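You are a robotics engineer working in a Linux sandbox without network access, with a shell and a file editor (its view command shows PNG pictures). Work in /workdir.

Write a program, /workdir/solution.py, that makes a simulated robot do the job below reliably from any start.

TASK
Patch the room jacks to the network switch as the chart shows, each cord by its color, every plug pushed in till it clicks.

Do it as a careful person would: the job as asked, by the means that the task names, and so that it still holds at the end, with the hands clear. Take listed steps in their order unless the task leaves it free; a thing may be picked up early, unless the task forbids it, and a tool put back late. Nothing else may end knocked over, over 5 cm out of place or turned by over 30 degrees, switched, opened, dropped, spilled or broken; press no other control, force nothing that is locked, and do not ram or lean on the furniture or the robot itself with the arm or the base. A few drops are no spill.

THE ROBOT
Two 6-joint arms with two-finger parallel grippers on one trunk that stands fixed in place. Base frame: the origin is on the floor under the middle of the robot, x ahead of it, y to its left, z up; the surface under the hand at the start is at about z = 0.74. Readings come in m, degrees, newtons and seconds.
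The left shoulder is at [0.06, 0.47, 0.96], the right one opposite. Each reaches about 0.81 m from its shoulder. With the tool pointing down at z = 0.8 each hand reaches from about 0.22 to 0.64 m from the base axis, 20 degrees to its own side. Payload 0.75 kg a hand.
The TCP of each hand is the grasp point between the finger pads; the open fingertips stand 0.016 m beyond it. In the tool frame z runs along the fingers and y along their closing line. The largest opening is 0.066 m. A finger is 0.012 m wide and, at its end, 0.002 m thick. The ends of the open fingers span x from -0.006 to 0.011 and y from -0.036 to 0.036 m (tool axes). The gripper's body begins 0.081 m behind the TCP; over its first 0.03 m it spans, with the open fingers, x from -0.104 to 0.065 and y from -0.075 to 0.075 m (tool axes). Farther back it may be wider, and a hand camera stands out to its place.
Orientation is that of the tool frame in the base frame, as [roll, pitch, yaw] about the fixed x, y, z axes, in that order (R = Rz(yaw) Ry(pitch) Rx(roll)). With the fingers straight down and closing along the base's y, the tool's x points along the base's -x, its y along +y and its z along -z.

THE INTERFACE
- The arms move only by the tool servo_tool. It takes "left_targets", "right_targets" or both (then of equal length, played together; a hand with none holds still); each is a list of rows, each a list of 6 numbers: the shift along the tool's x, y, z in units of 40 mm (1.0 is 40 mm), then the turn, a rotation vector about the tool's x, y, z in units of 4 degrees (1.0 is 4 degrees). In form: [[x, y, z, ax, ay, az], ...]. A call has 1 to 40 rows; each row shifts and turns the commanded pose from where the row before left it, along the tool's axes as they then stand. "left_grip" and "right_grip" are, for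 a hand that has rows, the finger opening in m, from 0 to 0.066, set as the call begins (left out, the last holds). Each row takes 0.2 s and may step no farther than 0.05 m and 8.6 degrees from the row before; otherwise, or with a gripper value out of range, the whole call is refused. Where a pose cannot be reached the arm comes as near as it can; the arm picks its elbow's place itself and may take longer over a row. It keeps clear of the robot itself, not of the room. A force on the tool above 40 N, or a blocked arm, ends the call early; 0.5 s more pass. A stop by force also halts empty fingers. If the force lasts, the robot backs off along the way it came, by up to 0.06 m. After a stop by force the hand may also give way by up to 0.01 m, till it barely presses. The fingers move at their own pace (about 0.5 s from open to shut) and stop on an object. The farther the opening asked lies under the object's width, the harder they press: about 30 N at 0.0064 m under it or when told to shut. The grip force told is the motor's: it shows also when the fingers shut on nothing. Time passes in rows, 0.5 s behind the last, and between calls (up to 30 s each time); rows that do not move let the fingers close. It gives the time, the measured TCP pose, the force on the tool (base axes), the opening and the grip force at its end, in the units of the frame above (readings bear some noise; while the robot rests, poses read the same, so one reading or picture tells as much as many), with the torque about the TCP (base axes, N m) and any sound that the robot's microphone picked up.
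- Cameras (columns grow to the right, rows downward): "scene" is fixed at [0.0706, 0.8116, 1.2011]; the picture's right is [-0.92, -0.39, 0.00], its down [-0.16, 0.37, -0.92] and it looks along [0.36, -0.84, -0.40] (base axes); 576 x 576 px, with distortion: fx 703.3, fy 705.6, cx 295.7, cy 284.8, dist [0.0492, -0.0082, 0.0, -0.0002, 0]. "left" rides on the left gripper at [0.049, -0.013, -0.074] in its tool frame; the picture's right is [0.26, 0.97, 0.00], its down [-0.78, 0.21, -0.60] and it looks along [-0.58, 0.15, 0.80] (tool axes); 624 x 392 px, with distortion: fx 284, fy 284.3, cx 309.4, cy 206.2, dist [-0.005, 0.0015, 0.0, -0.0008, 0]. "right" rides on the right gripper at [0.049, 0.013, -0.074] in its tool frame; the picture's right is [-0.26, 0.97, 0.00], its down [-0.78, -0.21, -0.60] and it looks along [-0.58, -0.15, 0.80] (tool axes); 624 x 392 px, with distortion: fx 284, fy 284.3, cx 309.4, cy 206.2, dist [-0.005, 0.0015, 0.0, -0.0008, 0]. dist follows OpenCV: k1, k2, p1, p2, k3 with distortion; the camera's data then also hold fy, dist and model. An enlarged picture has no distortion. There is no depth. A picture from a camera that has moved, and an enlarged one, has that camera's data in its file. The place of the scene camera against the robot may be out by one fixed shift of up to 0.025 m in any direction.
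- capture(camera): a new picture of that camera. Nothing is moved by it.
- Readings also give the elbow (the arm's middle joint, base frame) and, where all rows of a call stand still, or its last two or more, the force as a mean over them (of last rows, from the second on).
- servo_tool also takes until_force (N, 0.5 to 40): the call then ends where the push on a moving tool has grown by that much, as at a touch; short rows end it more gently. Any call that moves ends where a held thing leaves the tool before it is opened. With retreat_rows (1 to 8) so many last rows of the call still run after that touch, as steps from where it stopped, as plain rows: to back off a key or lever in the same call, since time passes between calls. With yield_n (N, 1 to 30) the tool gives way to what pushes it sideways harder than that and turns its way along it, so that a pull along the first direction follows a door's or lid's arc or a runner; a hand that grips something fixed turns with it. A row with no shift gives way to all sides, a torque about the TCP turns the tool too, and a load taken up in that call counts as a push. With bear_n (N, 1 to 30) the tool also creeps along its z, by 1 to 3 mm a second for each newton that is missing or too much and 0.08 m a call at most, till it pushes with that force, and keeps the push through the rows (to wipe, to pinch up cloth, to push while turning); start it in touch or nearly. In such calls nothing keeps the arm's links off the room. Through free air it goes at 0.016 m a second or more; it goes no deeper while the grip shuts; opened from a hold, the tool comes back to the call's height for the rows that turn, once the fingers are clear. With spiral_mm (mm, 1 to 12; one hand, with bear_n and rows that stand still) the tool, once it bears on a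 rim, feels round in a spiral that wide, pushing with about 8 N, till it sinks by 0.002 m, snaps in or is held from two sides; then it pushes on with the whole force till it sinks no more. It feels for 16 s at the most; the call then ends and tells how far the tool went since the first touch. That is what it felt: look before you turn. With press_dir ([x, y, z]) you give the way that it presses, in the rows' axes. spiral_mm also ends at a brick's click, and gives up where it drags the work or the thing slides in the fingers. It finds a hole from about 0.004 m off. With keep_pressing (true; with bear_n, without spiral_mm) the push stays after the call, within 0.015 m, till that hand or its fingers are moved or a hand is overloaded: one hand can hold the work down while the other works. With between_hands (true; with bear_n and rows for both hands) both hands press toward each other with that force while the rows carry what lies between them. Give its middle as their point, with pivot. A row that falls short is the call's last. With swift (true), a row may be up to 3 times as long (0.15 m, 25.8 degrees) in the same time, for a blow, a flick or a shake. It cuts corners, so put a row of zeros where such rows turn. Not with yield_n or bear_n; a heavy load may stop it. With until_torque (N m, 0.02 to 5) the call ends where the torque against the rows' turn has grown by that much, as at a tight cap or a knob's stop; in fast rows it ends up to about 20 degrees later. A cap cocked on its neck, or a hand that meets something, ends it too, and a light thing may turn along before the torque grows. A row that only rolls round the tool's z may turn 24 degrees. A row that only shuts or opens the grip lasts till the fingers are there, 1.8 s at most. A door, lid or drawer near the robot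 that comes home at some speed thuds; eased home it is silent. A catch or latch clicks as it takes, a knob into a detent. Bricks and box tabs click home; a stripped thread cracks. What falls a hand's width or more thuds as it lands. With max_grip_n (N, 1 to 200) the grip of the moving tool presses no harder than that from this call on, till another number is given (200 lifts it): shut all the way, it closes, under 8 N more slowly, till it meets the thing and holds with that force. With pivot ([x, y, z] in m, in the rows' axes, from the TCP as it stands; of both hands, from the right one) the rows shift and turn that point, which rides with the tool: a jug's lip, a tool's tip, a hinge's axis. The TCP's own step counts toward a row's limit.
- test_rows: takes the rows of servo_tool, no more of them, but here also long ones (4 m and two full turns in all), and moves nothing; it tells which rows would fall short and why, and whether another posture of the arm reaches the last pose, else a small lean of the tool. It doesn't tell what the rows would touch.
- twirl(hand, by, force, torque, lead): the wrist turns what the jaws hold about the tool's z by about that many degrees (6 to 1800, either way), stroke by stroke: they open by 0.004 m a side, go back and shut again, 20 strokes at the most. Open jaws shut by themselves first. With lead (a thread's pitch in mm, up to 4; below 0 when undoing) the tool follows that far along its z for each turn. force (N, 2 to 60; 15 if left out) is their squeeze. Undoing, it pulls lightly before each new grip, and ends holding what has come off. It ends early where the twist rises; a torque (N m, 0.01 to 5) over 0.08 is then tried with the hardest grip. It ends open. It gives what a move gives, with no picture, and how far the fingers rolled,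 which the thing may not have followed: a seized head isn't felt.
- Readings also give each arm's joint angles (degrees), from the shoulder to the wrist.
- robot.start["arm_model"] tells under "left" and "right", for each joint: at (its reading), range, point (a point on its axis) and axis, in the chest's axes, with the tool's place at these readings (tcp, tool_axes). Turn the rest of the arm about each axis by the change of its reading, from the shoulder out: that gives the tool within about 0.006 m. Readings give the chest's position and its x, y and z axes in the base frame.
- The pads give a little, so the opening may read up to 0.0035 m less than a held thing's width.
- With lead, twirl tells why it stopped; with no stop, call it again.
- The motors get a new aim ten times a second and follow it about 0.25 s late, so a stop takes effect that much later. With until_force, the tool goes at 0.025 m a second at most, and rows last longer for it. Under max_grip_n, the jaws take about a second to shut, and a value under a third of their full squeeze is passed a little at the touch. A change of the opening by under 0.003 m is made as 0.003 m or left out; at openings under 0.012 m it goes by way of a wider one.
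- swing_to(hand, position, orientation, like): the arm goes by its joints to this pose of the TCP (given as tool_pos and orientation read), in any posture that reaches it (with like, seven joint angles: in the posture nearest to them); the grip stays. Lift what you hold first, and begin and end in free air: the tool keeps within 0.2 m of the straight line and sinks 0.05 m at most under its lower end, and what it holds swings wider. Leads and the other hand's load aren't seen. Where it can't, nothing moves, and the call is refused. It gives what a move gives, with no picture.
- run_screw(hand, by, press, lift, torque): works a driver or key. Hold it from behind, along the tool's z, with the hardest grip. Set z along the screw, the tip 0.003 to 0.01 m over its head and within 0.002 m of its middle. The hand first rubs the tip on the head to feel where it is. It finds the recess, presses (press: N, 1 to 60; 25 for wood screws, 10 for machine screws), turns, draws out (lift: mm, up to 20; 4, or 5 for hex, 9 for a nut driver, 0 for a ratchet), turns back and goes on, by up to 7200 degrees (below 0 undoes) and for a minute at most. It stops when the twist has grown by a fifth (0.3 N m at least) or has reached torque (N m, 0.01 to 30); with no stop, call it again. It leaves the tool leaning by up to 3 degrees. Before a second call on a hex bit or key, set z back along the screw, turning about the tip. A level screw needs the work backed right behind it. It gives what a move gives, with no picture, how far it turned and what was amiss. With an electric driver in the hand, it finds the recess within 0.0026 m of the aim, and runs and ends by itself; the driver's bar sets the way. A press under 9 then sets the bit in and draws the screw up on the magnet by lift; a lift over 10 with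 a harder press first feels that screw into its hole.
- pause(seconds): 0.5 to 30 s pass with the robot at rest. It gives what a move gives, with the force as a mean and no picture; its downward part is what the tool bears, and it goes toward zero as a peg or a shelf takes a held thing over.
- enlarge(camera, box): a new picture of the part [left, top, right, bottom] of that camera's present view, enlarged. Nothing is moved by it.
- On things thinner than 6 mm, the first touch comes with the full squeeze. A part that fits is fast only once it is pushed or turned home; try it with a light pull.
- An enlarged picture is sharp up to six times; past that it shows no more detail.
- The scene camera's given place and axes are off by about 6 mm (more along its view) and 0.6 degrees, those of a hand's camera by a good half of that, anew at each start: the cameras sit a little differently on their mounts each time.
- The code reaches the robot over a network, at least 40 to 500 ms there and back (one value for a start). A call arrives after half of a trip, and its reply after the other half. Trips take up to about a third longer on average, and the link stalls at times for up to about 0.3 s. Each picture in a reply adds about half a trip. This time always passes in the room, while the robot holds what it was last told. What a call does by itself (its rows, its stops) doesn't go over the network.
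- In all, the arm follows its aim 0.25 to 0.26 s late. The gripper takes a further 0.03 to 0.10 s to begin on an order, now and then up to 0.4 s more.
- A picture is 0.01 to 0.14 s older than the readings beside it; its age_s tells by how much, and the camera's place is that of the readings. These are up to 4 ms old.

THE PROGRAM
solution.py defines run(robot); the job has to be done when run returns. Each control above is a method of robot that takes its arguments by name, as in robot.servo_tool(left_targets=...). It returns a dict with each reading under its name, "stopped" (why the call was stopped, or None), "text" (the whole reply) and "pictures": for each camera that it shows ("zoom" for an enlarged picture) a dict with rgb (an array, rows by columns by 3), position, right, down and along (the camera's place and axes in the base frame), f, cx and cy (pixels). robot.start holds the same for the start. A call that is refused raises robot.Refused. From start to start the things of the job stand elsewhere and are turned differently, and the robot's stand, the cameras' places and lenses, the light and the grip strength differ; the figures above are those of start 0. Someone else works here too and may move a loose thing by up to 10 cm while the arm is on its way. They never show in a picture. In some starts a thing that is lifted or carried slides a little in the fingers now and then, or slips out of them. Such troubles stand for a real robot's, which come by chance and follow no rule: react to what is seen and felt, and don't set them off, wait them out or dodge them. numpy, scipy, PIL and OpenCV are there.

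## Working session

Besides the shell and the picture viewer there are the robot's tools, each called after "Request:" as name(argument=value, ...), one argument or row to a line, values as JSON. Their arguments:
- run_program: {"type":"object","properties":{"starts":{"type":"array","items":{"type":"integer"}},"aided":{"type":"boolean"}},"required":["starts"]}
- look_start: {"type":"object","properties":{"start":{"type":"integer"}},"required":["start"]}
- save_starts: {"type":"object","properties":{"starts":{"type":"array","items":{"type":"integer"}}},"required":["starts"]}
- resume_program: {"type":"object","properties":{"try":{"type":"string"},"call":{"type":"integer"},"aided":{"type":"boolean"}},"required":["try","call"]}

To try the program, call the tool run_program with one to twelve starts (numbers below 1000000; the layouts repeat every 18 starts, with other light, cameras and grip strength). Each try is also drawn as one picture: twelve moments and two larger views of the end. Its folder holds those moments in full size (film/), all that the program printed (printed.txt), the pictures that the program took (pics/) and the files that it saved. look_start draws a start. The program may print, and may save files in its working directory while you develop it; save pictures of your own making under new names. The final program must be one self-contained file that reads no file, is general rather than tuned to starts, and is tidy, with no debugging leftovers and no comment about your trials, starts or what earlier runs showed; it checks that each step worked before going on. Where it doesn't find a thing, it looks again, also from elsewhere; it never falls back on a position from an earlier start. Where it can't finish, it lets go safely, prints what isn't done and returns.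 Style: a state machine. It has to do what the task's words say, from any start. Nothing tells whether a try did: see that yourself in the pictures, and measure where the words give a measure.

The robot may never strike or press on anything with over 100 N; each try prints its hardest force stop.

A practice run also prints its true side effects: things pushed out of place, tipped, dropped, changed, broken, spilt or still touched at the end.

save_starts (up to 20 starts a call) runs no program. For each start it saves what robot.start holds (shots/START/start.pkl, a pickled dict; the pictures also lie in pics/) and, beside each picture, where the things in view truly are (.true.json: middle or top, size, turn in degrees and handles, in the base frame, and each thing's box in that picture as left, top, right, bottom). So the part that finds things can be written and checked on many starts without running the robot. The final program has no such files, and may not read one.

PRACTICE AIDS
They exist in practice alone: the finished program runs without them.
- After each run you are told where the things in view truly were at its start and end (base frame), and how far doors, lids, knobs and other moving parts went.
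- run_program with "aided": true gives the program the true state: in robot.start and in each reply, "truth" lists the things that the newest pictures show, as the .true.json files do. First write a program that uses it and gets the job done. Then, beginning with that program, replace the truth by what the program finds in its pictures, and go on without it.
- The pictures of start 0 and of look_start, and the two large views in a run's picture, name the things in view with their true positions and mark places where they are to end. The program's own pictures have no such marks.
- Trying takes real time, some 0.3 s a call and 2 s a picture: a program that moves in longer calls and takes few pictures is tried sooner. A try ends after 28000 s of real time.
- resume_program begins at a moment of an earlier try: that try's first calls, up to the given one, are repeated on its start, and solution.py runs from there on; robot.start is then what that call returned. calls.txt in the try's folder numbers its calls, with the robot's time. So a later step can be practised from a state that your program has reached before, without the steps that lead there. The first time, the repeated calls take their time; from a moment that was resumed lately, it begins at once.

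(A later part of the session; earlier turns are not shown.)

```bash
cd /workdir; cat src/30_arm.py; cat dev/header.py dev/job.py
```

```text
# ---------------------------------------------------------------- arms

UPPER_ARM, FOREARM, HAND = np.array([0.0596, 0, 0.3]), 0.3, 0.2
JOINT_LOW = np.array([-172, -100, 16, -140, 10, -170]) * DEG
JOINT_HIGH = np.array([172, 68.5, 172, 140, 122, 170]) * DEG
JOINT_STIFFNESS = np.array([155, 220, 400, 52, 120, 30])
# The arm's weight is shared by elbow, wrist and TCP. Sag and loaded play are per metre of its lever.
WEIGHT_SHARES = np.array([0.157, 0.572, 0.271])
JOINT_SAG = np.array([0, 3.11, 1.59, 6.95, 3.58, 0]) * DEG
JOINT_PLAY = np.array([0.147, 0.429, 0.514, 0.08, 0.172, 0.085]) * DEG
LOADED_PLAY = np.array([0, 1.593, -0.545, 0, 0, 0]) * DEG
LEAST_JOINT_STEP = 0.025 * DEG
FINGERS_DOWN = np.diag([-1.0, 1.0, -1.0, 1.0])
WIDE_OPEN = 66 * MM


class Setback(Exception):
    """A step didn't work out."""


class Snag(Setback):
    """The hand, or what it holds, is caught on something."""


def leaning(position, yaw=0.0, pitch=0.0):
    """A tool pose with the fingers down, leaning by the pitch toward the heading given as yaw."""
    return frame(position, 0, -pitch, yaw) @ FINGERS_DOWN


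def facing(tool):
    """The heading of a tool pose, as leaning takes it."""
    return np.arctan2(-tool[0, 1], tool[1, 1]) / DEG


def turn_y(angle):
    return np.array([[np.cos(angle), 0, np.sin(angle)], [0, 1, 0], [-np.sin(angle), 0, np.cos(angle)]])


def turn_z(angle):
    return np.array([[np.cos(angle), -np.sin(angle), 0], [np.sin(angle), np.cos(angle), 0], [0, 0, 1]])


def joint_margin(joints):
    return np.minimum(joints - JOINT_LOW, JOINT_HIGH - joints).min() / DEG


class Arm:
    """An arm with its hand camera. Poses are true ones: its readings, less their known errors."""

    def __init__(self, robot, name):
        self.robot, self.name, self.side = robot, name, 1 if name == "left" else -1
        start = robot.start
        self.shoulder = np.add(start["chest position"], start["arm_model"][name]["point"][1]).round(2)
        self.errors, self.clicked = np.zeros(12), False
        self.read(start)
        self.command = self.joints + self.slack(self.joints)[0]
        picture = start["pictures"][name]
        self.mount = inverse(self.forward(self.joints)) @ camera_pose(picture)
        self.cast = View(picture, self.mount, self.opening).finger_cast()
        self.mount = inverse(fit_fingers([self.view_of(picture)])[0]) @ self.mount
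        self.lens = self.view_of(picture)

    def read(self, reply):
        angles = np.delete(reply[self.name + "_joint angles"], 2) * DEG * [-self.side, 1, 1, -self.side, 1, -self.side]
        self.joints = self.solve(frame(reply[self.name + "_tool_pos"], *reply[self.name + "_orientation"]), angles)
        self.opening = reply[self.name + "_grip_width"]
        self.force = np.array(reply.get(self.name + "_mean force", reply[self.name + "_contact_force"]))  #D
        self.listen(reply)

    def listen(self, reply):
        heard = [line for line in reply["text"].splitlines() if line.startswith("heard")]
        self.clicked |= any("snap" in line or "click" in line for line in heard)
        return reply

    # ---- kinematics

    def forward(self, joints):
        base = turn_z(joints[0])
        forearm = base @ turn_y(joints[1] + joints[2])
        pose = np.eye(4)
        pose[:3, :3] = forearm @ turn_z(joints[3]) @ turn_y(joints[4]) @ turn_z(joints[5])
        pose[:3, 3] = self.shoulder + base @ turn_y(joints[1]) @ UPPER_ARM + FOREARM * forearm[:, 2] + HAND * pose[:3, 2]
        return pose

    def wrist(self, pose):
        return pose[:3, 3] - HAND * pose[:3, 2] - self.shoulder

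    def solve(self, pose, like=None):
        """The joint angles of a pose as it is read, with the wrist bent down or nearest to the given angles."""
        wrist = self.wrist(pose)
        upper, crank = np.linalg.norm(UPPER_ARM), np.arctan2(UPPER_ARM[0], UPPER_ARM[2])
        bend = np.arccos(np.clip((wrist @ wrist - upper ** 2 - FOREARM ** 2) / (2 * upper * FOREARM), -1, 1))
        waist = np.arctan2(wrist[1], wrist[0])
        lift = np.arctan2(np.hypot(*wrist[:2]), wrist[2]) - np.arctan2(FOREARM * np.sin(bend), upper + FOREARM * np.cos(bend))
        hand = (turn_z(waist) @ turn_y(lift + bend)).T @ pose[:3, :3]
        joints = np.array([waist, lift - crank, bend + crank, np.arctan2(hand[1, 2], hand[0, 2]),
                           np.arccos(np.clip(hand[2, 2], -1, 1)), np.arctan2(hand[2, 1], -hand[2, 0])])
        if like is None:
            return joints
        flipped = joints * [1, 1, 1, 1, -1, 1] + [0, 0, 0, np.pi, 0, np.pi]
        return like + min((wrap((each - like) / DEG) * DEG for each in (joints, flipped)), key=np.linalg.norm)

    def pose_at(self, joints, errors):
        return self.forward(joints + errors[:6]) @ from_vector(errors[6:])

    def joints_for(self, pose, like=None):
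        like = None if like is None else like + self.errors[:6]
        return self.solve(pose @ inverse(from_vector(self.errors[6:])), like) - self.errors[:6]

    @property
    def pose(self):
        return self.pose_at(self.joints, self.errors)

    def margin(self, poses):
        """How far, in degrees, the joints stay within their ranges at all of the poses."""
        return joint_margin(np.array([self.joints_for(pose) for pose in poses]))

    def slack(self, joints):
        """How far each joint hangs behind its command by weight, and how far friction lets it trail besides."""
        def height(angles):
            pose = self.forward(angles)
            return WEIGHT_SHARES @ [(turn_y(angles[1]) @ UPPER_ARM)[2], self.wrist(pose)[2], pose[2, 3]]

        levers = slopes(height, joints)
        return JOINT_SAG * levers, JOINT_PLAY + LOADED_PLAY * abs(levers)

    def track(self, start, goals, step):
        """Joint angles that take the TCP along straight lines through the goals, the wrist turning evenly."""
        track = [start]
        for goal in goals:
            start, end = track[-1], self.joints_for(goal, track[-1])
            if abs(end - start).max() > 25 * DEG:
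                end = self.joints_for(goal)
            origin = self.pose_at(start, self.errors)[:3, 3]
            count = int(np.ceil(max(np.linalg.norm(goal[:3, 3] - origin) / step, abs(end - start).max() / DEG / 7, 1)))
            for share in np.arange(1, count + 1) / count:
                between = start + share * (end - start)
                pose = self.pose_at(between, self.errors)
                pose[:3, 3] = origin + share * (goal[:3, 3] - origin)
                track.append(self.joints_for(pose, between))
        return np.array(track)

    # ---- moving

    def play(self, commands, grip=None):
        """Sends the arm through these commands (joint angles), a row each. Tells whether all of them ran."""
        poses = [self.forward(joints) for joints in [self.command, *commands]]
        rows = []
        for before, after in zip(poses, poses[1:]):
            change = to_vector(inverse(before) @ after)
            count = int(max(1, np.ceil(np.linalg.norm(change[:3]) / 0.048), np.ceil(np.linalg.norm(change[3:]) / DEG / 8.4)))
            between = [before @ from_vector(change * k / count) for k in range(count + 1)]
            rows += [(to_vector(inverse(a) @ b) / spread(40, 4)).round(6).tolist() for a, b in zip(between, between[1:])]
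        options = {} if grip is None else {self.name + "_grip": float(grip)}
        for first in range(0, len(rows), 40):
            reply = self.robot.servo_tool(**{self.name + "_targets": rows[first:first + 40]}, **options)
            self.read(reply)
            if reply["stopped"] or "out of reach" in reply["text"]:
                self.command = self.joints + (0 if reply["stopped"] else self.slack(self.joints)[0])
                return False
        self.command = self.solve(poses[-1], self.joints)
        return True

    def travel(self, *goals, step=30 * MM, free=True, grip=None):
        """Moves along straight lines through the goals, each joint led by its sag and its play.
        At the end the play is taken out of the command again, so that the arm doesn't creep on."""
        origin, reached, way, commands = self.pose, self.joints, np.zeros(6), []
        for joints in self.track(self.joints, goals, step)[1:]:
            moving = abs(joints - reached) > LEAST_JOINT_STEP
            new_way = np.where(moving, np.sign(joints - reached), way)
            sag, play = self.slack(joints)
            if step <= 10 * MM and (new_way != way).any():
                commands.append(reached + sag + 0.85 * new_way * play)
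            way, reached = new_way, np.where(moving, joints, reached)
            commands.append(np.minimum(reached + sag + way * play, JOINT_HIGH + 1.4 * DEG))
        if not self.play(commands + commands[-1:] * 2 + [reached + sag], grip):
            raise Snag(f"the {self.name} arm's move was cut short")
        note("   travel", self.name, "miss", ((self.pose - goals[-1])[:3, 3] / MM).round(1), "lag", ((self.joints - reached) / DEG).round(2), self.force.round())  #D
        if free:
            # After a short move the model knows the arm's place about as well as a reading does.
            doubt = distance(origin, goals[-1]) / (60 * MM) + distance(self.pose, goals[-1]) / (4 * MM)
            self.joints = reached + min(1.0, 0.2 + doubt) * (self.joints - reached)
            self.command = self.joints + sag

    def press(self, goals, forces):
        """Pushes at each goal in turn with its force (base axes). The joints are unequally soft, so each is led
        by its own share of the load: a command that only lay deeper would also push sideways."""
        joints, commands = self.joints, []
        for goal, force in zip(goals, forces):
            before, joints = joints, self.joints_for(goal, joints)
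            ahead = self.joints_for(shifted(goal, MM * unit(force)), joints) - before
            sag, play = self.slack(joints)
            load = slopes(lambda angles: self.forward(angles)[:3, 3] @ force, joints)
            commands.append(joints + sag + np.clip(ahead / LEAST_JOINT_STEP, -1, 1) * play + load / JOINT_STIFFNESS)
        return self.play(commands + commands[-1:] * 3)

    def relax(self):
        return self.play([self.joints + self.slack(self.joints)[0]] * 3)

    def grip(self, opening):
        self.play([self.command] * 4, opening)

    # ---- looking

    def view_of(self, picture):
        return View(picture, self.mount, self.opening, self.cast)

    def look(self):
        return self.view_of(self.listen(self.robot.capture(camera=self.name))["pictures"][self.name])

    def look_closely(self, points):
        """An enlarged view of the points (tool frame)."""
        view = self.lens
        pixels = view.project(points)
        low, high = np.maximum(pixels.min(0), 0), np.minimum(pixels.max(0), view.size)
        size = view.size * np.clip(((high - low) / view.size).max(), 1 / 6, 1)
        corner = np.clip((low + high - size) / 2, 0, view.size - size)
        box = [int(round(value)) for value in (*corner, *(corner + size))]
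        return self.view_of(self.listen(self.robot.enlarge(camera=self.name, box=box))["pictures"]["zoom"])


class Calibration:
    """Learns the panel's place and each arm's reading errors from what the hand cameras see."""

    ARM_SPREAD = np.concatenate([np.full(6, 2 * DEG), spread(4, 1.5)])

    def __init__(self, arms, panel):
        self.arms = arms
        self.state = np.concatenate([panel[:2, 3], [heading(panel) * DEG], np.zeros(24)])
        self.covariance = np.diag(np.concatenate([[0.1, 0.1, 10 * DEG], self.ARM_SPREAD, self.ARM_SPREAD]) ** 2)
        self.last_joints = {arm: arm.joints for arm in arms}

    @staticmethod
    def panel_in(state):
        return frame((state[0], state[1], JACK_Z), yaw=state[2] / DEG)

    @property
    def panel(self):
        return self.panel_in(self.state)

    def learn_panel(self, arm, seen, middle, deviations):
        """Takes in the panel's pose in the tool frame, as it was seen around the middle (panel frame)."""
        self.learn(arm, lambda tool, panel: to_vector(inverse(panel @ frame(middle)) @ tool @ seen @ frame(middle)), deviations)

    def learn_height(self, arm, seen):
        """Takes in the pose, in the tool frame, of a plug that lies on the table."""
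        self.learn(arm, lambda tool, _: apply(tool @ seen, BOOT.mean(0))[2:] - LYING_Z, np.array([3 * MM]))

    def learn(self, arm, misfit_of, deviations):
        first = 3 + 12 * self.arms.index(arm)
        own = slice(first, first + 12)

        def misfit(state):
            return misfit_of(arm.pose_at(arm.joints, state[own]), self.panel_in(state))

        note("   calib misfit", arm.name, (misfit(self.state) / spread(1, 1)[:len(deviations)]).round(1))  #D
        moved = min(1.0, np.linalg.norm(arm.joints - self.last_joints[arm]) / (30 * DEG))
        self.last_joints[arm] = arm.joints
        self.covariance[own, own] += moved * np.diag((0.07 * self.ARM_SPREAD) ** 2)
        state = self.state
        for _ in range(2):
            jacobian = slopes(misfit, state).T
            doubt = jacobian @ self.covariance @ jacobian.T + np.diag(deviations ** 2)
            gain = self.covariance @ jacobian.T @ np.linalg.inv(doubt)
            state = self.state - gain @ (misfit(state) + jacobian @ (self.state - state))
        self.state, self.covariance = state, self.covariance - gain @ jacobian @ self.covariance
        for index, each in enumerate(self.arms):
            each.errors = state[3 + 12 * index:15 + 12 * index]
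import pickle as _pickle, time as _time, traceback as _tb
import numpy as _np
_np.set_printoptions(precision=2, suppress=True, linewidth=200)
_LOG = []
_STATE = {"n": 0, "file": None, "shots": 0, "t": 0, "most": 1300, "began": _time.time(), "seconds": 4200}
def extra(r):
    return [l for l in r["text"].split("\n") if not l.startswith(("stops so far", "t:", "left_", "right_", "chest", "left joints", "right joints"))]
def note(*a):
    if _STATE["file"]: print(f"[{_STATE['n']}]", *a, file=_STATE["file"], flush=True)
def rpy(T):
    return _np.r_[T[:3, 3] * 1000, Rotation.from_matrix(T[:3, :3]).as_euler("xyz", degrees=True)].round(1)
def snap(name, v, items=()):
    if not _STATE["file"]: return
    im = (255 * (v.rgb[..., ::-1] / 255.) ** 0.7).astype(_np.uint8).copy()
    for P, col in items:
        for p in v.project(P): cv2.circle(im, tuple(p.round().astype(int)), 1 if v.focal > 500 else 0, col, -1)
    cv2.imwrite(f"s{_STATE['n']:04d}_{name}.jpg", im[::-1, ::-1], [1, 88])
def plugpts(v, T):
    return apply(T, _np.vstack([e.points[::2] for e in plug_by_contrast(False)(v, T)[:4]]))
def keep(name, obj):
    if _STATE["file"]: _LOG.append((_STATE["n"], "keep", name, _pickle.loads(_pickle.dumps(obj))))
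class Recorder:
    def __init__(s, robot):
        s._r = robot; s.start = robot.start; s.Refused = robot.Refused; s.truth = robot.start.get("truth")
        _STATE["file"] = open("log.txt", "w"); s._store("start", {}, robot.start)
    def _store(s, name, k, r):
        q = dict(r); q["pictures"] = {c: {a: b for a, b in p.items() if a != "rgb"} for c, p in (r.get("pictures") or {}).items()}
        _LOG.append((_STATE["n"], name, k, q))
    def __getattr__(s, name):
        def call(**k):
            if _STATE["n"] >= _STATE["most"] or _time.time() - _STATE["began"] > _STATE["seconds"]: raise SystemError("call budget")
            r = getattr(s._r, name)(**k); _STATE["n"] += 1; s._store(name, k, r)
            if r.get("truth") is not None: s.truth = r["truth"]
            if name not in ("capture", "enlarge") and extra(r): note("  !!", extra(r))
            return r
        return call
    def close(s):
        _pickle.dump(_LOG, open("log.pkl", "wb"))
def truths(job, colour):
    return [(t['centre'], t['yaw'], t['tilt']) for t in (getattr(job.robot, 'truth', None) or []) if t['name'] == colour + ' plug']
def show_tip(job, tag):
    a = job.arm; note("  tip", tag, rpy(inverse(plug_in(job.jack, 0)) @ a.pose @ job.held), a.force.round(), a.clicked)
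def show_plan(job):
    p = job.plan; g = Rotation.from_matrix((p.grasp.tool @ FINGERS_DOWN)[:3, :3]).as_euler("XYZ", degrees=True).round()
    note("PLAN", p.arm.name, p.plug.colour, rpy(inverse(job.panel) @ p.plug.pose), "jack", p.jack, "grasp", g, round(p.grasp.opening * 1000), "rest", None if p.resting is None else rpy(inverse(job.panel) @ p.resting), round(p.cost, 1), "" if p.plug.sure else "VAGUE", f"TAIL{distance(p.grasp.spot, _np.eye(4)) * 1000:.0f}" if p.grasp.widths == ON_CORD else "CONE" if p.grasp.widths == ON_CONE else "")
def show_table(job):
    t = job.table; keep("table", (t.panel, dict(t.filled), [tuple(p) for p in t.plugs], None, [a.errors for a in job.arms]))
    top = t.top; pal = _np.array([[255,80,0],[0,0,255],[0,200,0],[0,220,255]], _np.float32)
    im = _np.clip(top.colours @ pal + (top.steepness > 0)[..., None] * 60 * (1 - top.colours.sum(2, keepdims=True)), 0, 255).astype(_np.uint8)
    for p in t.plugs:
        for q in apply(inverse(top.origin) @ p.pose, _np.vstack([corners(BOOT), corners(NOSE)[4:]]))[:, 1::-1] / top.CELL: cv2.circle(im, tuple(q.round().astype(int)), 1, (255, 255, 255) if p.sure else (255, 0, 255), -1)
    if _STATE['file']: cv2.imwrite(f"t{_STATE['n']:04d}_top.png", im[::-1, ::-1][:, 70:-70])
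def logged_run(robot):
    robot = Recorder(robot)
    try: Job(robot).run()
    except SystemError: note('CUT OFF'); print('cut off by the development budget')
    except Exception: note(_tb.format_exc()); raise
    finally: robot.close()
run = logged_run
```

```bash
cd /workdir; sed -n 1,400p src/20_view.py
```

```text
# ---------------------------------------------------------------- pictures

class View:
    """A hand camera's picture. It projects points that are given in that hand's tool frame."""

    def __init__(self, picture, mount, opening, cast=(0.0, 0.0)):
        self.matrix = np.array([[picture["f"], 0, picture["cx"]],
                                [0, picture.get("fy", picture["f"]), picture["cy"]], [0, 0, 1]])
        self.rgb = np.ascontiguousarray(picture["rgb"])
        if np.any(picture.get("dist", 0)):
            self.rgb = cv2.undistort(self.rgb, self.matrix, np.array(picture["dist"], float))
        self.size = np.array(self.rgb.shape[1::-1])
        self.focal, self.mount, self.opening = picture["f"], mount, opening
        smooth = cv2.GaussianBlur(self.rgb.astype(np.float32), (0, 0), 0.7) + 3
        self.tone = np.sqrt(smooth)
        self.bright = self.tone.max(2)
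        self.warm = np.log(smooth[..., 0] / smooth[..., 1]) - np.float32(cast[0])
        self.sallow = np.log(smooth[..., 1] / smooth[..., 2]) - np.float32(cast[1])
        self.maps = {}
        self.clear = np.pad(np.ones(self.size[::-1] - 4, np.float32), 2)
        self.hide(finger_points(part, side, opening) for side in (1, -1) for part in FINGER_PARTS)

    def hide(self, parts):
        """Marks what lies behind these convex parts (their corners in the tool frame) as out of sight."""
        mask = np.zeros(self.rgb.shape[:2], np.uint8)
        for part in parts:
            cv2.fillConvexPoly(mask, cv2.convexHull(self.project(part).round().astype(np.int32)), 1)
        margin = 2 * int(1 + 0.003 * self.focal) + 1
        self.clear = self.clear * (1 - cv2.dilate(mask, np.ones((margin, margin), np.uint8)))

    def finger_cast(self):
        """The camera's colour cast, as the black fingers show it."""
        inner = (cv2.erode(1 - self.clear, np.ones((25, 25), np.uint8)) > 0) & (self.bright < 9)
        red, green, blue = self.rgb[inner].mean(0) + 3
        return np.log(red / green), np.log(green / blue)

    def project(self, points):
        local = apply(inverse(self.mount), points)
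        pixels = local[..., :2] / np.maximum(local[..., 2:], 4 * MM)
        return np.clip(pixels * np.diag(self.matrix)[:2] + self.matrix[:2, 2], -30000, 30000)

    def rays(self, pixels):
        flat = (np.asarray(pixels, float) - self.matrix[:2, 2]) / np.diag(self.matrix)[:2]
        return np.concatenate([flat, np.ones_like(flat[..., :1])], -1) @ self.mount[:3, :3].T

    def eye(self, pose):
        """The camera's place in the frame of a thing whose pose in the tool frame is given."""
        return apply(inverse(pose), self.mount[:3, 3])

    def likeness(self, name):
        """How much each pixel has a cord's colour, a nose's grey or a finger's black (0 to 1)."""
        if name not in self.maps:
            warm, sallow = self.warm, self.sallow
            hue = np.hypot(warm + 0.03, sallow + 0.02)
            self.maps[name] = {
                "red": lambda: ramp(warm, 0.3, 0.55) * ramp(sallow, 0.55, 0.4),
                "green": lambda: ramp(warm, -0.05, -0.25) * ramp(sallow, 0.05, 0.2),
                "blue": lambda: ramp(warm + sallow, -0.2, -0.5) * ramp(sallow, -0.05, -0.2),
                "yellow": lambda: ramp(sallow, 0.45, 0.7) * ramp(abs(warm - 0.15), 0.3, 0.2),
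                "grey": lambda: ramp(hue, 0.26, 0.13) * ramp(self.bright, 6.0, 7.5),
                "black": lambda: ramp(hue, 0.3, 0.17) * ramp(self.bright, 9.0, 7.5),
            }[name]().astype(np.float32)
        return self.maps[name]

    def cords(self, colours):
        """1 where the picture shows something of these colours that is as thick as a cord."""
        coloured = np.maximum.reduce([self.likeness(colour) for colour in colours]) > 0.5
        size = 2 * int(0.5 + 0.004 * self.focal) + 1
        return cv2.morphologyEx(coloured.astype(np.uint8), cv2.MORPH_OPEN, np.ones((size, size), np.uint8)).astype(np.float32)

    def of_colour(self, colour):
        """This view with what lies behind cords of other colours out of sight."""
        view = copy.copy(self)
        view.clear = self.clear * (1 - cv2.dilate(self.cords(set(COLOURS) - {colour}), np.ones((3, 3), np.uint8)))
        return view


def sample(image, pixels):
    """The image's values at any array of pixel places; 0 outside of it."""
    flat = pixels.reshape(-1, 2).astype(np.float32)
    padded = np.zeros((-(-max(len(flat), 1) // 1024) * 1024, 2), np.float32)
    padded[:len(flat)] = flat
    values = cv2.remap(image, padded.reshape(-1, 1024, 2), None, cv2.INTER_LINEAR)
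    return values.reshape(-1, *image.shape[2:])[:len(flat)].reshape(*pixels.shape[:-1], *image.shape[2:])


class Edges:
    """Points on a model's edges and the way to recognise them in an image.

    kind: "step" (the image rises outward), "line" (a ridge) or "any" (a change of colour).
    """

    def __init__(self, points, tangents, outward, image, kind, least, masked=True):
        self.points, self.tangents, self.outward = points, tangents, outward
        self.image, self.kind, self.least, self.masked = image, kind, least, masked

    def normals(self, view, pose):
        pixels = view.project(apply(pose, self.points))
        along = view.project(apply(pose, self.points + 0.1 * MM * self.tangents)) - pixels
        away = view.project(apply(pose, self.points + 0.1 * MM * self.outward)) - pixels
        normals = unit(along[:, ::-1] * [1, -1])
        return pixels, normals * np.where((normals * away).sum(1) < 0, -1, 1)[:, None]

    def search(self, view, pose, reach):
        """Looks across each edge for its place in the image: points, pixels and normals found."""
        pixels, normals = self.normals(view, pose)
        radius = max(2.0, reach * view.focal / np.linalg.norm(self.points - view.eye(pose), axis=1).mean())
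        steps = np.arange(-radius - 2, radius + 2.01, 0.5)
        places = pixels[:, None] + steps[:, None] * normals[:, None]
        sideways = normals[:, None, ::-1] * [1, -1]
        profile = sum(sample(self.image, places + k * sideways) for k in (-1.5, 0, 1.5)) / 3
        if self.kind == "line":
            response = -8 * gaussian_filter1d(profile, 2.0, axis=1, order=2)
        else:
            response = 2 * gaussian_filter1d(profile, 1.4, axis=1, order=1)
        if self.kind == "any":
            response = np.linalg.norm(response, axis=2)
        usable = sample(view.clear if self.masked else np.ones_like(view.clear), places) > 0.99
        peak = np.zeros_like(usable)
        peak[:, 1:-1] = (response[:, 1:-1] >= response[:, :-2]) & (response[:, 1:-1] > response[:, 2:])
        rating = response * peak * usable * (abs(steps) <= radius) * (1 - 0.5 * (steps / (radius + 2)) ** 2)
        best = rating.argmax(1).clip(1, len(steps) - 2)
        before, at, after = (response[np.arange(len(best)), best + k] for k in (-1, 0, 1))
        offset = steps[best] + 0.25 * (before - after) / np.minimum(before - 2 * at + after, -1e-9)
        expected = usable[:, len(steps) // 2]
        found = expected & (rating.max(1) > self.least)
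        return self.points[found], (pixels + offset[:, None] * normals)[found], normals[found], expected.sum()


def straight_edges(segments, spacing):
    """Points, tangents and outward directions along (start, end, outward) segments."""
    points, tangents, outward = [], [], []
    for start, end, out in segments:
        start, end = np.asarray(start), np.asarray(end)
        count = max(3, int(np.linalg.norm(end - start) / spacing))
        points.append(start + (np.arange(count)[:, None] + 1) / (count + 1) * (end - start))
        tangents.append(np.tile(unit(end - start), (count, 1)))
        outward.append(np.tile(out, (count, 1)))
    return np.vstack(points), np.vstack(tangents), np.vstack(outward)


def fit_pose(views, outline, pose, deviations, reaches_mm, prior=None):
    """Fits a thing's pose in the tool frame to its edges.

    outline(view, pose) lists the Edges to look for. Returns the pose, the share of the expected
    edge points that were found where the pose puts them, and their number.
    """
    prior = pose if prior is None else prior
    good = expected = 0
    for reach in reaches_mm:
        matches = [(view, *edges.search(view, pose, reach * MM))
                   for view in views for edges in outline(view, pose) if len(edges.points)]
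        expected = sum(match[4] for match in matches)
        for _ in range(4):
            normal = np.diag(deviations ** -2.0)
            gradient = normal @ to_vector(inverse(prior) @ pose)
            good = 0
            for view, points, pixels, normals, _count in matches:
                to_camera = inverse(view.mount) @ pose
                local = apply(to_camera, points)
                depth = np.maximum(local[:, 2:], 4 * MM)
                error = ((view.project(apply(pose, points)) - pixels) * normals).sum(1)
                lever = np.hstack([normals, -(normals * local[:, :2]).sum(1, keepdims=True) / depth])
                lever = lever * view.focal / depth @ to_camera[:3, :3]
                jacobian = np.hstack([lever, np.cross(points, lever)])
                scale = np.maximum(0.5, 0.25 * reach * MM * view.focal / depth[:, 0])
                weight = 0.5 / (scale ** 2 + error ** 2) * (abs(error) < 6 * scale)
                normal += jacobian.T @ (jacobian * weight[:, None])
                gradient += jacobian.T @ (weight * error)
                good += (abs(error) < np.maximum(1.0, 0.15 * MM * view.focal / depth[:, 0])).sum()
            pose = pose @ from_vector(-np.linalg.solve(normal, gradient))
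    return pose, good / max(expected, 1), good


def best_shift(view, edges, pose, shifts):
    """Of the shifts (in the thing's frame), the one that lays its step edges best on the image's."""
    pixels, normals = edges.normals(view, pose)
    scale = view.focal / np.linalg.norm(edges.points - view.eye(pose), axis=1).mean()
    blur = max(0.8, 0.3 * MM * scale)
    smooth = cv2.GaussianBlur(edges.image, (0, 0), blur)
    slope = np.dstack(np.gradient(smooth)[::-1]) * (blur + 0.7)
    if edges.masked:
        slope = slope * view.clear[..., None]
    near = (abs(pixels - view.size / 2) < view.size / 2 + abs(shifts).max() * scale).all(1)
    places = view.project(apply(pose, edges.points[near] + shifts[:, None]))
    rating = np.clip((sample(slope.astype(np.float32), places) * normals[near]).sum(2) / edges.least, -1, 2).sum(1)
    return pose @ frame(shifts[rating.argmax()])


# ---------------------------------------------------------------- fingers

def finger_edges(view, image, least):
    segments = []
    for side in (1, -1):
        front, back, ridge = finger_points(np.array([TIP_FRONT, TIP_BACK, FINGER_RIDGE]), side, view.opening)
        segments += [(front, back, (0, -side, 0.3)), (front, (front + ridge) / 2, (0, -side, 0))]
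    return Edges(*straight_edges(segments, 0.8 * MM), image, "step", least, masked=False)


def fit_fingers(views):
    """Where the pictures show the fingers against where the mount puts them: a pose, and its quality."""
    shifts = grid(*[np.arange(-14, 14.1, 1.0) * MM] * 3)
    rating = np.zeros(len(shifts))
    for view in views:
        inside, outside = [], []
        for side in (1, -1):
            inside.append(finger_points(np.array([[1.5, 0.5, 15], [8.5, 0.7, 15], [5, 0.8, 14], [-1, 2, 9], [-3, 2.5, 3],
                                                  [10, 3, 9], [11, 6, 3]]) * MM, side, view.opening))
            outside.append(finger_points(np.array([[0, -1.5, 16], [5, -1.5, 16], [9.6, -1.5, 16], [-2.5, -1, 9],
                                                   [-4.5, -0.5, 3], [12, 0, 17.5], [14.5, 4, 15], [16, 8, 11]]) * MM,
                                         side, view.opening))
        for points, sign in ((np.vstack(inside), 1), (np.vstack(outside), -1)):
            rating += sign * sample(view.likeness("black"), view.project(points + shifts[:, None])).mean(1)
    pose = frame(shifts[(rating - np.linalg.norm(shifts, axis=1)).argmax()])
    pose, _, _ = fit_pose(views, lambda view, _: [finger_edges(view, -view.likeness("black"), 0.08)],
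                          pose, spread(5, 0.1), (2.0, 1.0))
    pose, share, _ = fit_pose(views, lambda view, _: [finger_edges(view, view.bright, 0.1)],
                              pose, spread(2, 0.35), (0.6, 0.3, 0.2))
    return pose, share


# ---------------------------------------------------------------- panel

def jack_corners(jack):
    half = JACK_HALF * [[1, -1], [-1, -1], [-1, 1], [1, 1]]
    return np.column_stack([np.zeros(4), JACK_Y[jack] + half[:, 0], half[:, 1]])


def box_of(jacks):
    return np.array([[0, jacks[-1] - BOX_MARGIN, BOX_BOTTOM], [BOX_DEPTH, jacks[0] + BOX_MARGIN, BOX_TOP]])


def jack_edges(view, jacks, spacing=1.0 * MM):
    segments = []
    for jack in jacks:
        quad = jack_corners(jack)
        segments += [(quad[k], quad[(k + 1) % 4], out)
                     for k, out in enumerate([(0, 0, -1), (0, -1, 0), (0, 0, 1), (0, 1, 0)])]
    return Edges(*straight_edges(segments, spacing), view.bright, "step", 0.35)


def panel_outline(view, empty_jacks):
    """The openings of the empty jacks, the lines between the jacks and the boxes' lower edges."""
    found = [jack_edges(view, empty_jacks)]
    for row, sign, lines in ((ROOM_JACKS, -1, ROOM_JACKS[1:] + 15 * MM), (SWITCH_JACKS, 1, SWITCH_JACKS[1:] + 15 * MM)):
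        upright = [((0, y, -10 * MM), (0, y, 31 * MM), (0, 1, 0)) for y in lines]
        found.append(Edges(*straight_edges(upright, 2 * MM), sign * view.tone[..., 1], "line", 0.15))
        lower = [((0, row[0] + 18 * MM, BOX_BOTTOM), (0, row[-1] - 18 * MM, BOX_BOTTOM), (0, 0, 1))]
        found.append(Edges(*straight_edges(lower, 4 * MM), view.tone[..., 2], "step", 0.25))
    return found


def jack_outline(jack, empty_jacks):
    """The panel's outline in the frame of one of its jacks."""
    def outline(view, _):
        found = panel_outline(view, empty_jacks)
        for edges in found:
            edges.points = edges.points - [0, JACK_Y[jack], 0]
        return found
    return outline


def match_jack(view, pose, wide):
    """The jack's pose, shifted along the face onto a dark opening with a light rim, and its rating (up to 1)."""
    edges = jack_edges(view, [0], 1.5 * MM)
    rim = edges.points - [0, JACK_Y[0], 0] + 0.5 * MM * edges.outward
    inside = grid([0], np.linspace(-5.7, 5.7, 7), np.linspace(-3.7, 3.7, 5)) * MM
    steps = np.arange(-wide, wide + 0.1 * MM, 0.5 * MM)
    shifts = grid([0], steps, steps)
    rim, inside = (view.project(apply(pose, points + shifts[:, None])) for points in (rim, inside))
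    rim_clear, inside_clear = (sample(view.clear, pixels) > 0.99 for pixels in (rim, inside))
    dark = np.sort(sample(view.bright, inside) * inside_clear, axis=1)[:, -2:].mean(1, keepdims=True)
    light = ramp(sample(view.bright, rim) / np.maximum(dark, 1), 1.0, 1.35) * rim_clear * (inside_clear.mean(1, keepdims=True) > 0.25)
    rating = light.sum(1) / np.maximum(rim_clear.sum(1), 0.6 * rim.shape[1])
    best = (rating + 0.1 * light.mean(1) - 5 * np.linalg.norm(shifts, axis=1)).argmax()
    return pose @ frame(shifts[best]), rating[best]


def middle_in_sight(view, pose):
    """The middle of the jacks that the view shows, in the panel's frame."""
    jacks = JACK_Y[:, None] * [0, 1, 0]
    return np.average(jacks, axis=0, weights=sample(view.clear, view.project(apply(pose, jacks))) + 1e-6)


def dark_spots(view, tool):
    """Where dark spots of a jack's size and shape lie, if they are at the jacks' height (base frame)."""
    eye, places = apply(tool, view.mount[:3, 3]), []
    for level in (4.5, 5.2, 6.0, 7.0, 8.0, 9.5):
        _, _, stats, centres = cv2.connectedComponentsWithStats((view.bright < level).astype(np.uint8), connectivity=4)
        for (_, _, width, height, area), centre in zip(stats[1:], centres[1:]):
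            ray = view.rays(centre) @ tool[:3, :3].T
            if area < 12 or area < 0.5 * width * height or ray[2] > -0.15 or ray[0] < 0.2:
                continue
            place = eye + ray * (JACK_Z - eye[2]) / ray[2]
            opening = view.project(apply(inverse(tool), place + jack_corners(0) - [0, JACK_Y[0], 0]))
            if (0.45 < area / cv2.contourArea(opening.astype(np.float32)) < 1.7
                    and all(np.linalg.norm(place - other) > 5 * MM for other in places)):
                places.append(place)
    return np.array(places)


def even_rows(places):
    """The longest rows of places that are spaced like jacks, each from left to right."""
    rows = []
    for first, second in itertools.permutations(range(len(places)), 2):
        step = places[second] - places[first]
        if 22 * MM < np.linalg.norm(step) < 40 * MM and -step[1] > abs(step[0]):
            row = [first, second]
            while True:
                distances = np.linalg.norm(places - (2 * places[row[-1]] - places[row[-2]]), axis=1)
                if distances.min() > 5 * MM:
                    break
                row.append(distances.argmin())
            rows.append(row)
    return [places[row] for row in rows if len(row) >= 3 and not any(set(row) < set(other) for other in rows)]


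def panel_from_row(view, tool, places, row):
    """The panel's pose in the tool frame, given that the places are those of a row of its jacks."""
    eye = apply(tool, view.mount[:3, 3])
    step = (places[-1] - places[0]) / (len(row) - 1)
    middle = eye + (places.mean(0) - eye) * 30 * MM / np.linalg.norm(step)
    pose = inverse(tool) @ frame(middle, yaw=np.arctan2(step[0], -step[1]) / DEG) @ frame((0, -row.mean(), 0))
    model = np.column_stack([0 * row, row, 0 * row])
    pixels = view.project(apply(inverse(tool), places))
    weights = 1 / spread(30, (4, 4, 20))

    def misfit(change):
        return np.concatenate([(view.project(apply(pose @ from_vector(change), model)) - pixels).ravel(), change * weights])

    for _ in range(5):
        pose = pose @ from_vector(-np.linalg.lstsq(slopes(misfit, np.zeros(6)).T, misfit(np.zeros(6)), rcond=None)[0])
    return pose


def dark_jacks(view, pose):
    """For each jack: 1 if it shows as a dark opening, -1 if it doesn't, 0 if it is out of sight."""
    offsets = np.array([[0, 0, 0], [0, 3, 0], [0, -3, 0], [0, 10.5, 0], [0, -10.5, 0], [0, 0, -9]]) * MM
    pixels = view.project(apply(pose, JACK_Y[:, None, None] * [0, 1, 0] + offsets))
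    bright = sample(view.bright, pixels)
    dark = bright[:, :3].max(1) < 0.8 * np.median(bright[:, 3:], axis=1)
    return np.where(dark, 1, -1) * (sample(view.clear, pixels).min(1) > 0.99)


def search_panel(view, tool):
    """The panel's pose in the tool frame if the view shows enough of its jacks, else None."""
    best = (6, None)
    for places in even_rows(dark_spots(view, tool)):
        below = view.project(apply(inverse(tool), places - [0, 0, 13 * MM]))
        row = SWITCH_JACKS if sample(view.likeness("blue"), below).mean() > 0.5 else ROOM_JACKS
        for first in range(len(row) - len(places) + 1):
            pose = panel_from_row(view, tool, places, row[first:first + len(places)])
            pose, share, _ = fit_pose([view], lambda view, _: panel_outline(view, range(len(JACK_Y))),
                                      pose, spread(15, 4), (3, 2, 1.2, 0.6, 0.3))
            jacks = dark_jacks(view, pose)
            rating = jacks.sum() + share
            note("   panel?", len(places), first, rpy(tool @ pose), round(share, 2), jacks)  #D
            if share > 0.6 and rating > best[0] and (jacks < 0).sum() <= 1:
                best = (rating, pose)
    return best[1]


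# ---------------------------------------------------------------- plugs

LEAST_CONTACT_CONTRAST = 0.008


def box_outline(eye, box, rounding, spacing):
    """The outline of a rounded box as the eye sees it: points, tangents and outward directions."""
    inner, segments = box + [[rounding], [-rounding]], []
    for along, first_side, second_side in itertools.product(range(3), (0, 1), (0, 1)):
        i, j = (along + 1) % 3, (along + 2) % 3
        start, end = inner[0].copy(), inner[1].copy()
        start[i] = end[i] = inner[first_side, i]
        start[j] = end[j] = inner[second_side, j]
        sight = eye - start
        sign_i, sign_j = 2 * first_side - 1, 2 * second_side - 1
        if (sign_i * sight[i] > 0) == (sign_j * sight[j] > 0):
            continue
        out = np.zeros(3)
        out[i], out[j] = sight[j], -sight[i]
        out = unit(out) * np.sign(out[i] * sign_i + out[j] * sign_j)
        segments.append((start + rounding * out, end + rounding * out, out))
    return straight_edges(segments, spacing)


def corner_outline(eye, box, rounding):
    """The arcs at a rounded box's corners, as box_outline gives its sides."""
    inner = box + [[rounding], [-rounding]]
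    sight = unit(eye - box.mean(0))
    first = unit(np.cross(sight, [0.3, 0.5, 0.8]))
    angles = np.arange(0, 360, 18)[:, None] * DEG
    outward = np.cos(angles) * first + np.sin(angles) * np.cross(sight, first)
    centres = np.where(outward > 0, inner[1], inner[0])
    sights = unit(eye - centres)
    outward = unit(outward - sights * (outward * sights).sum(1, keepdims=True))
    valid = (np.where(outward > 0, inner[1], inner[0]) == centres).all(1)
    return [part[valid] for part in (centres + rounding * outward, np.cross(sights, outward), outward)]
```

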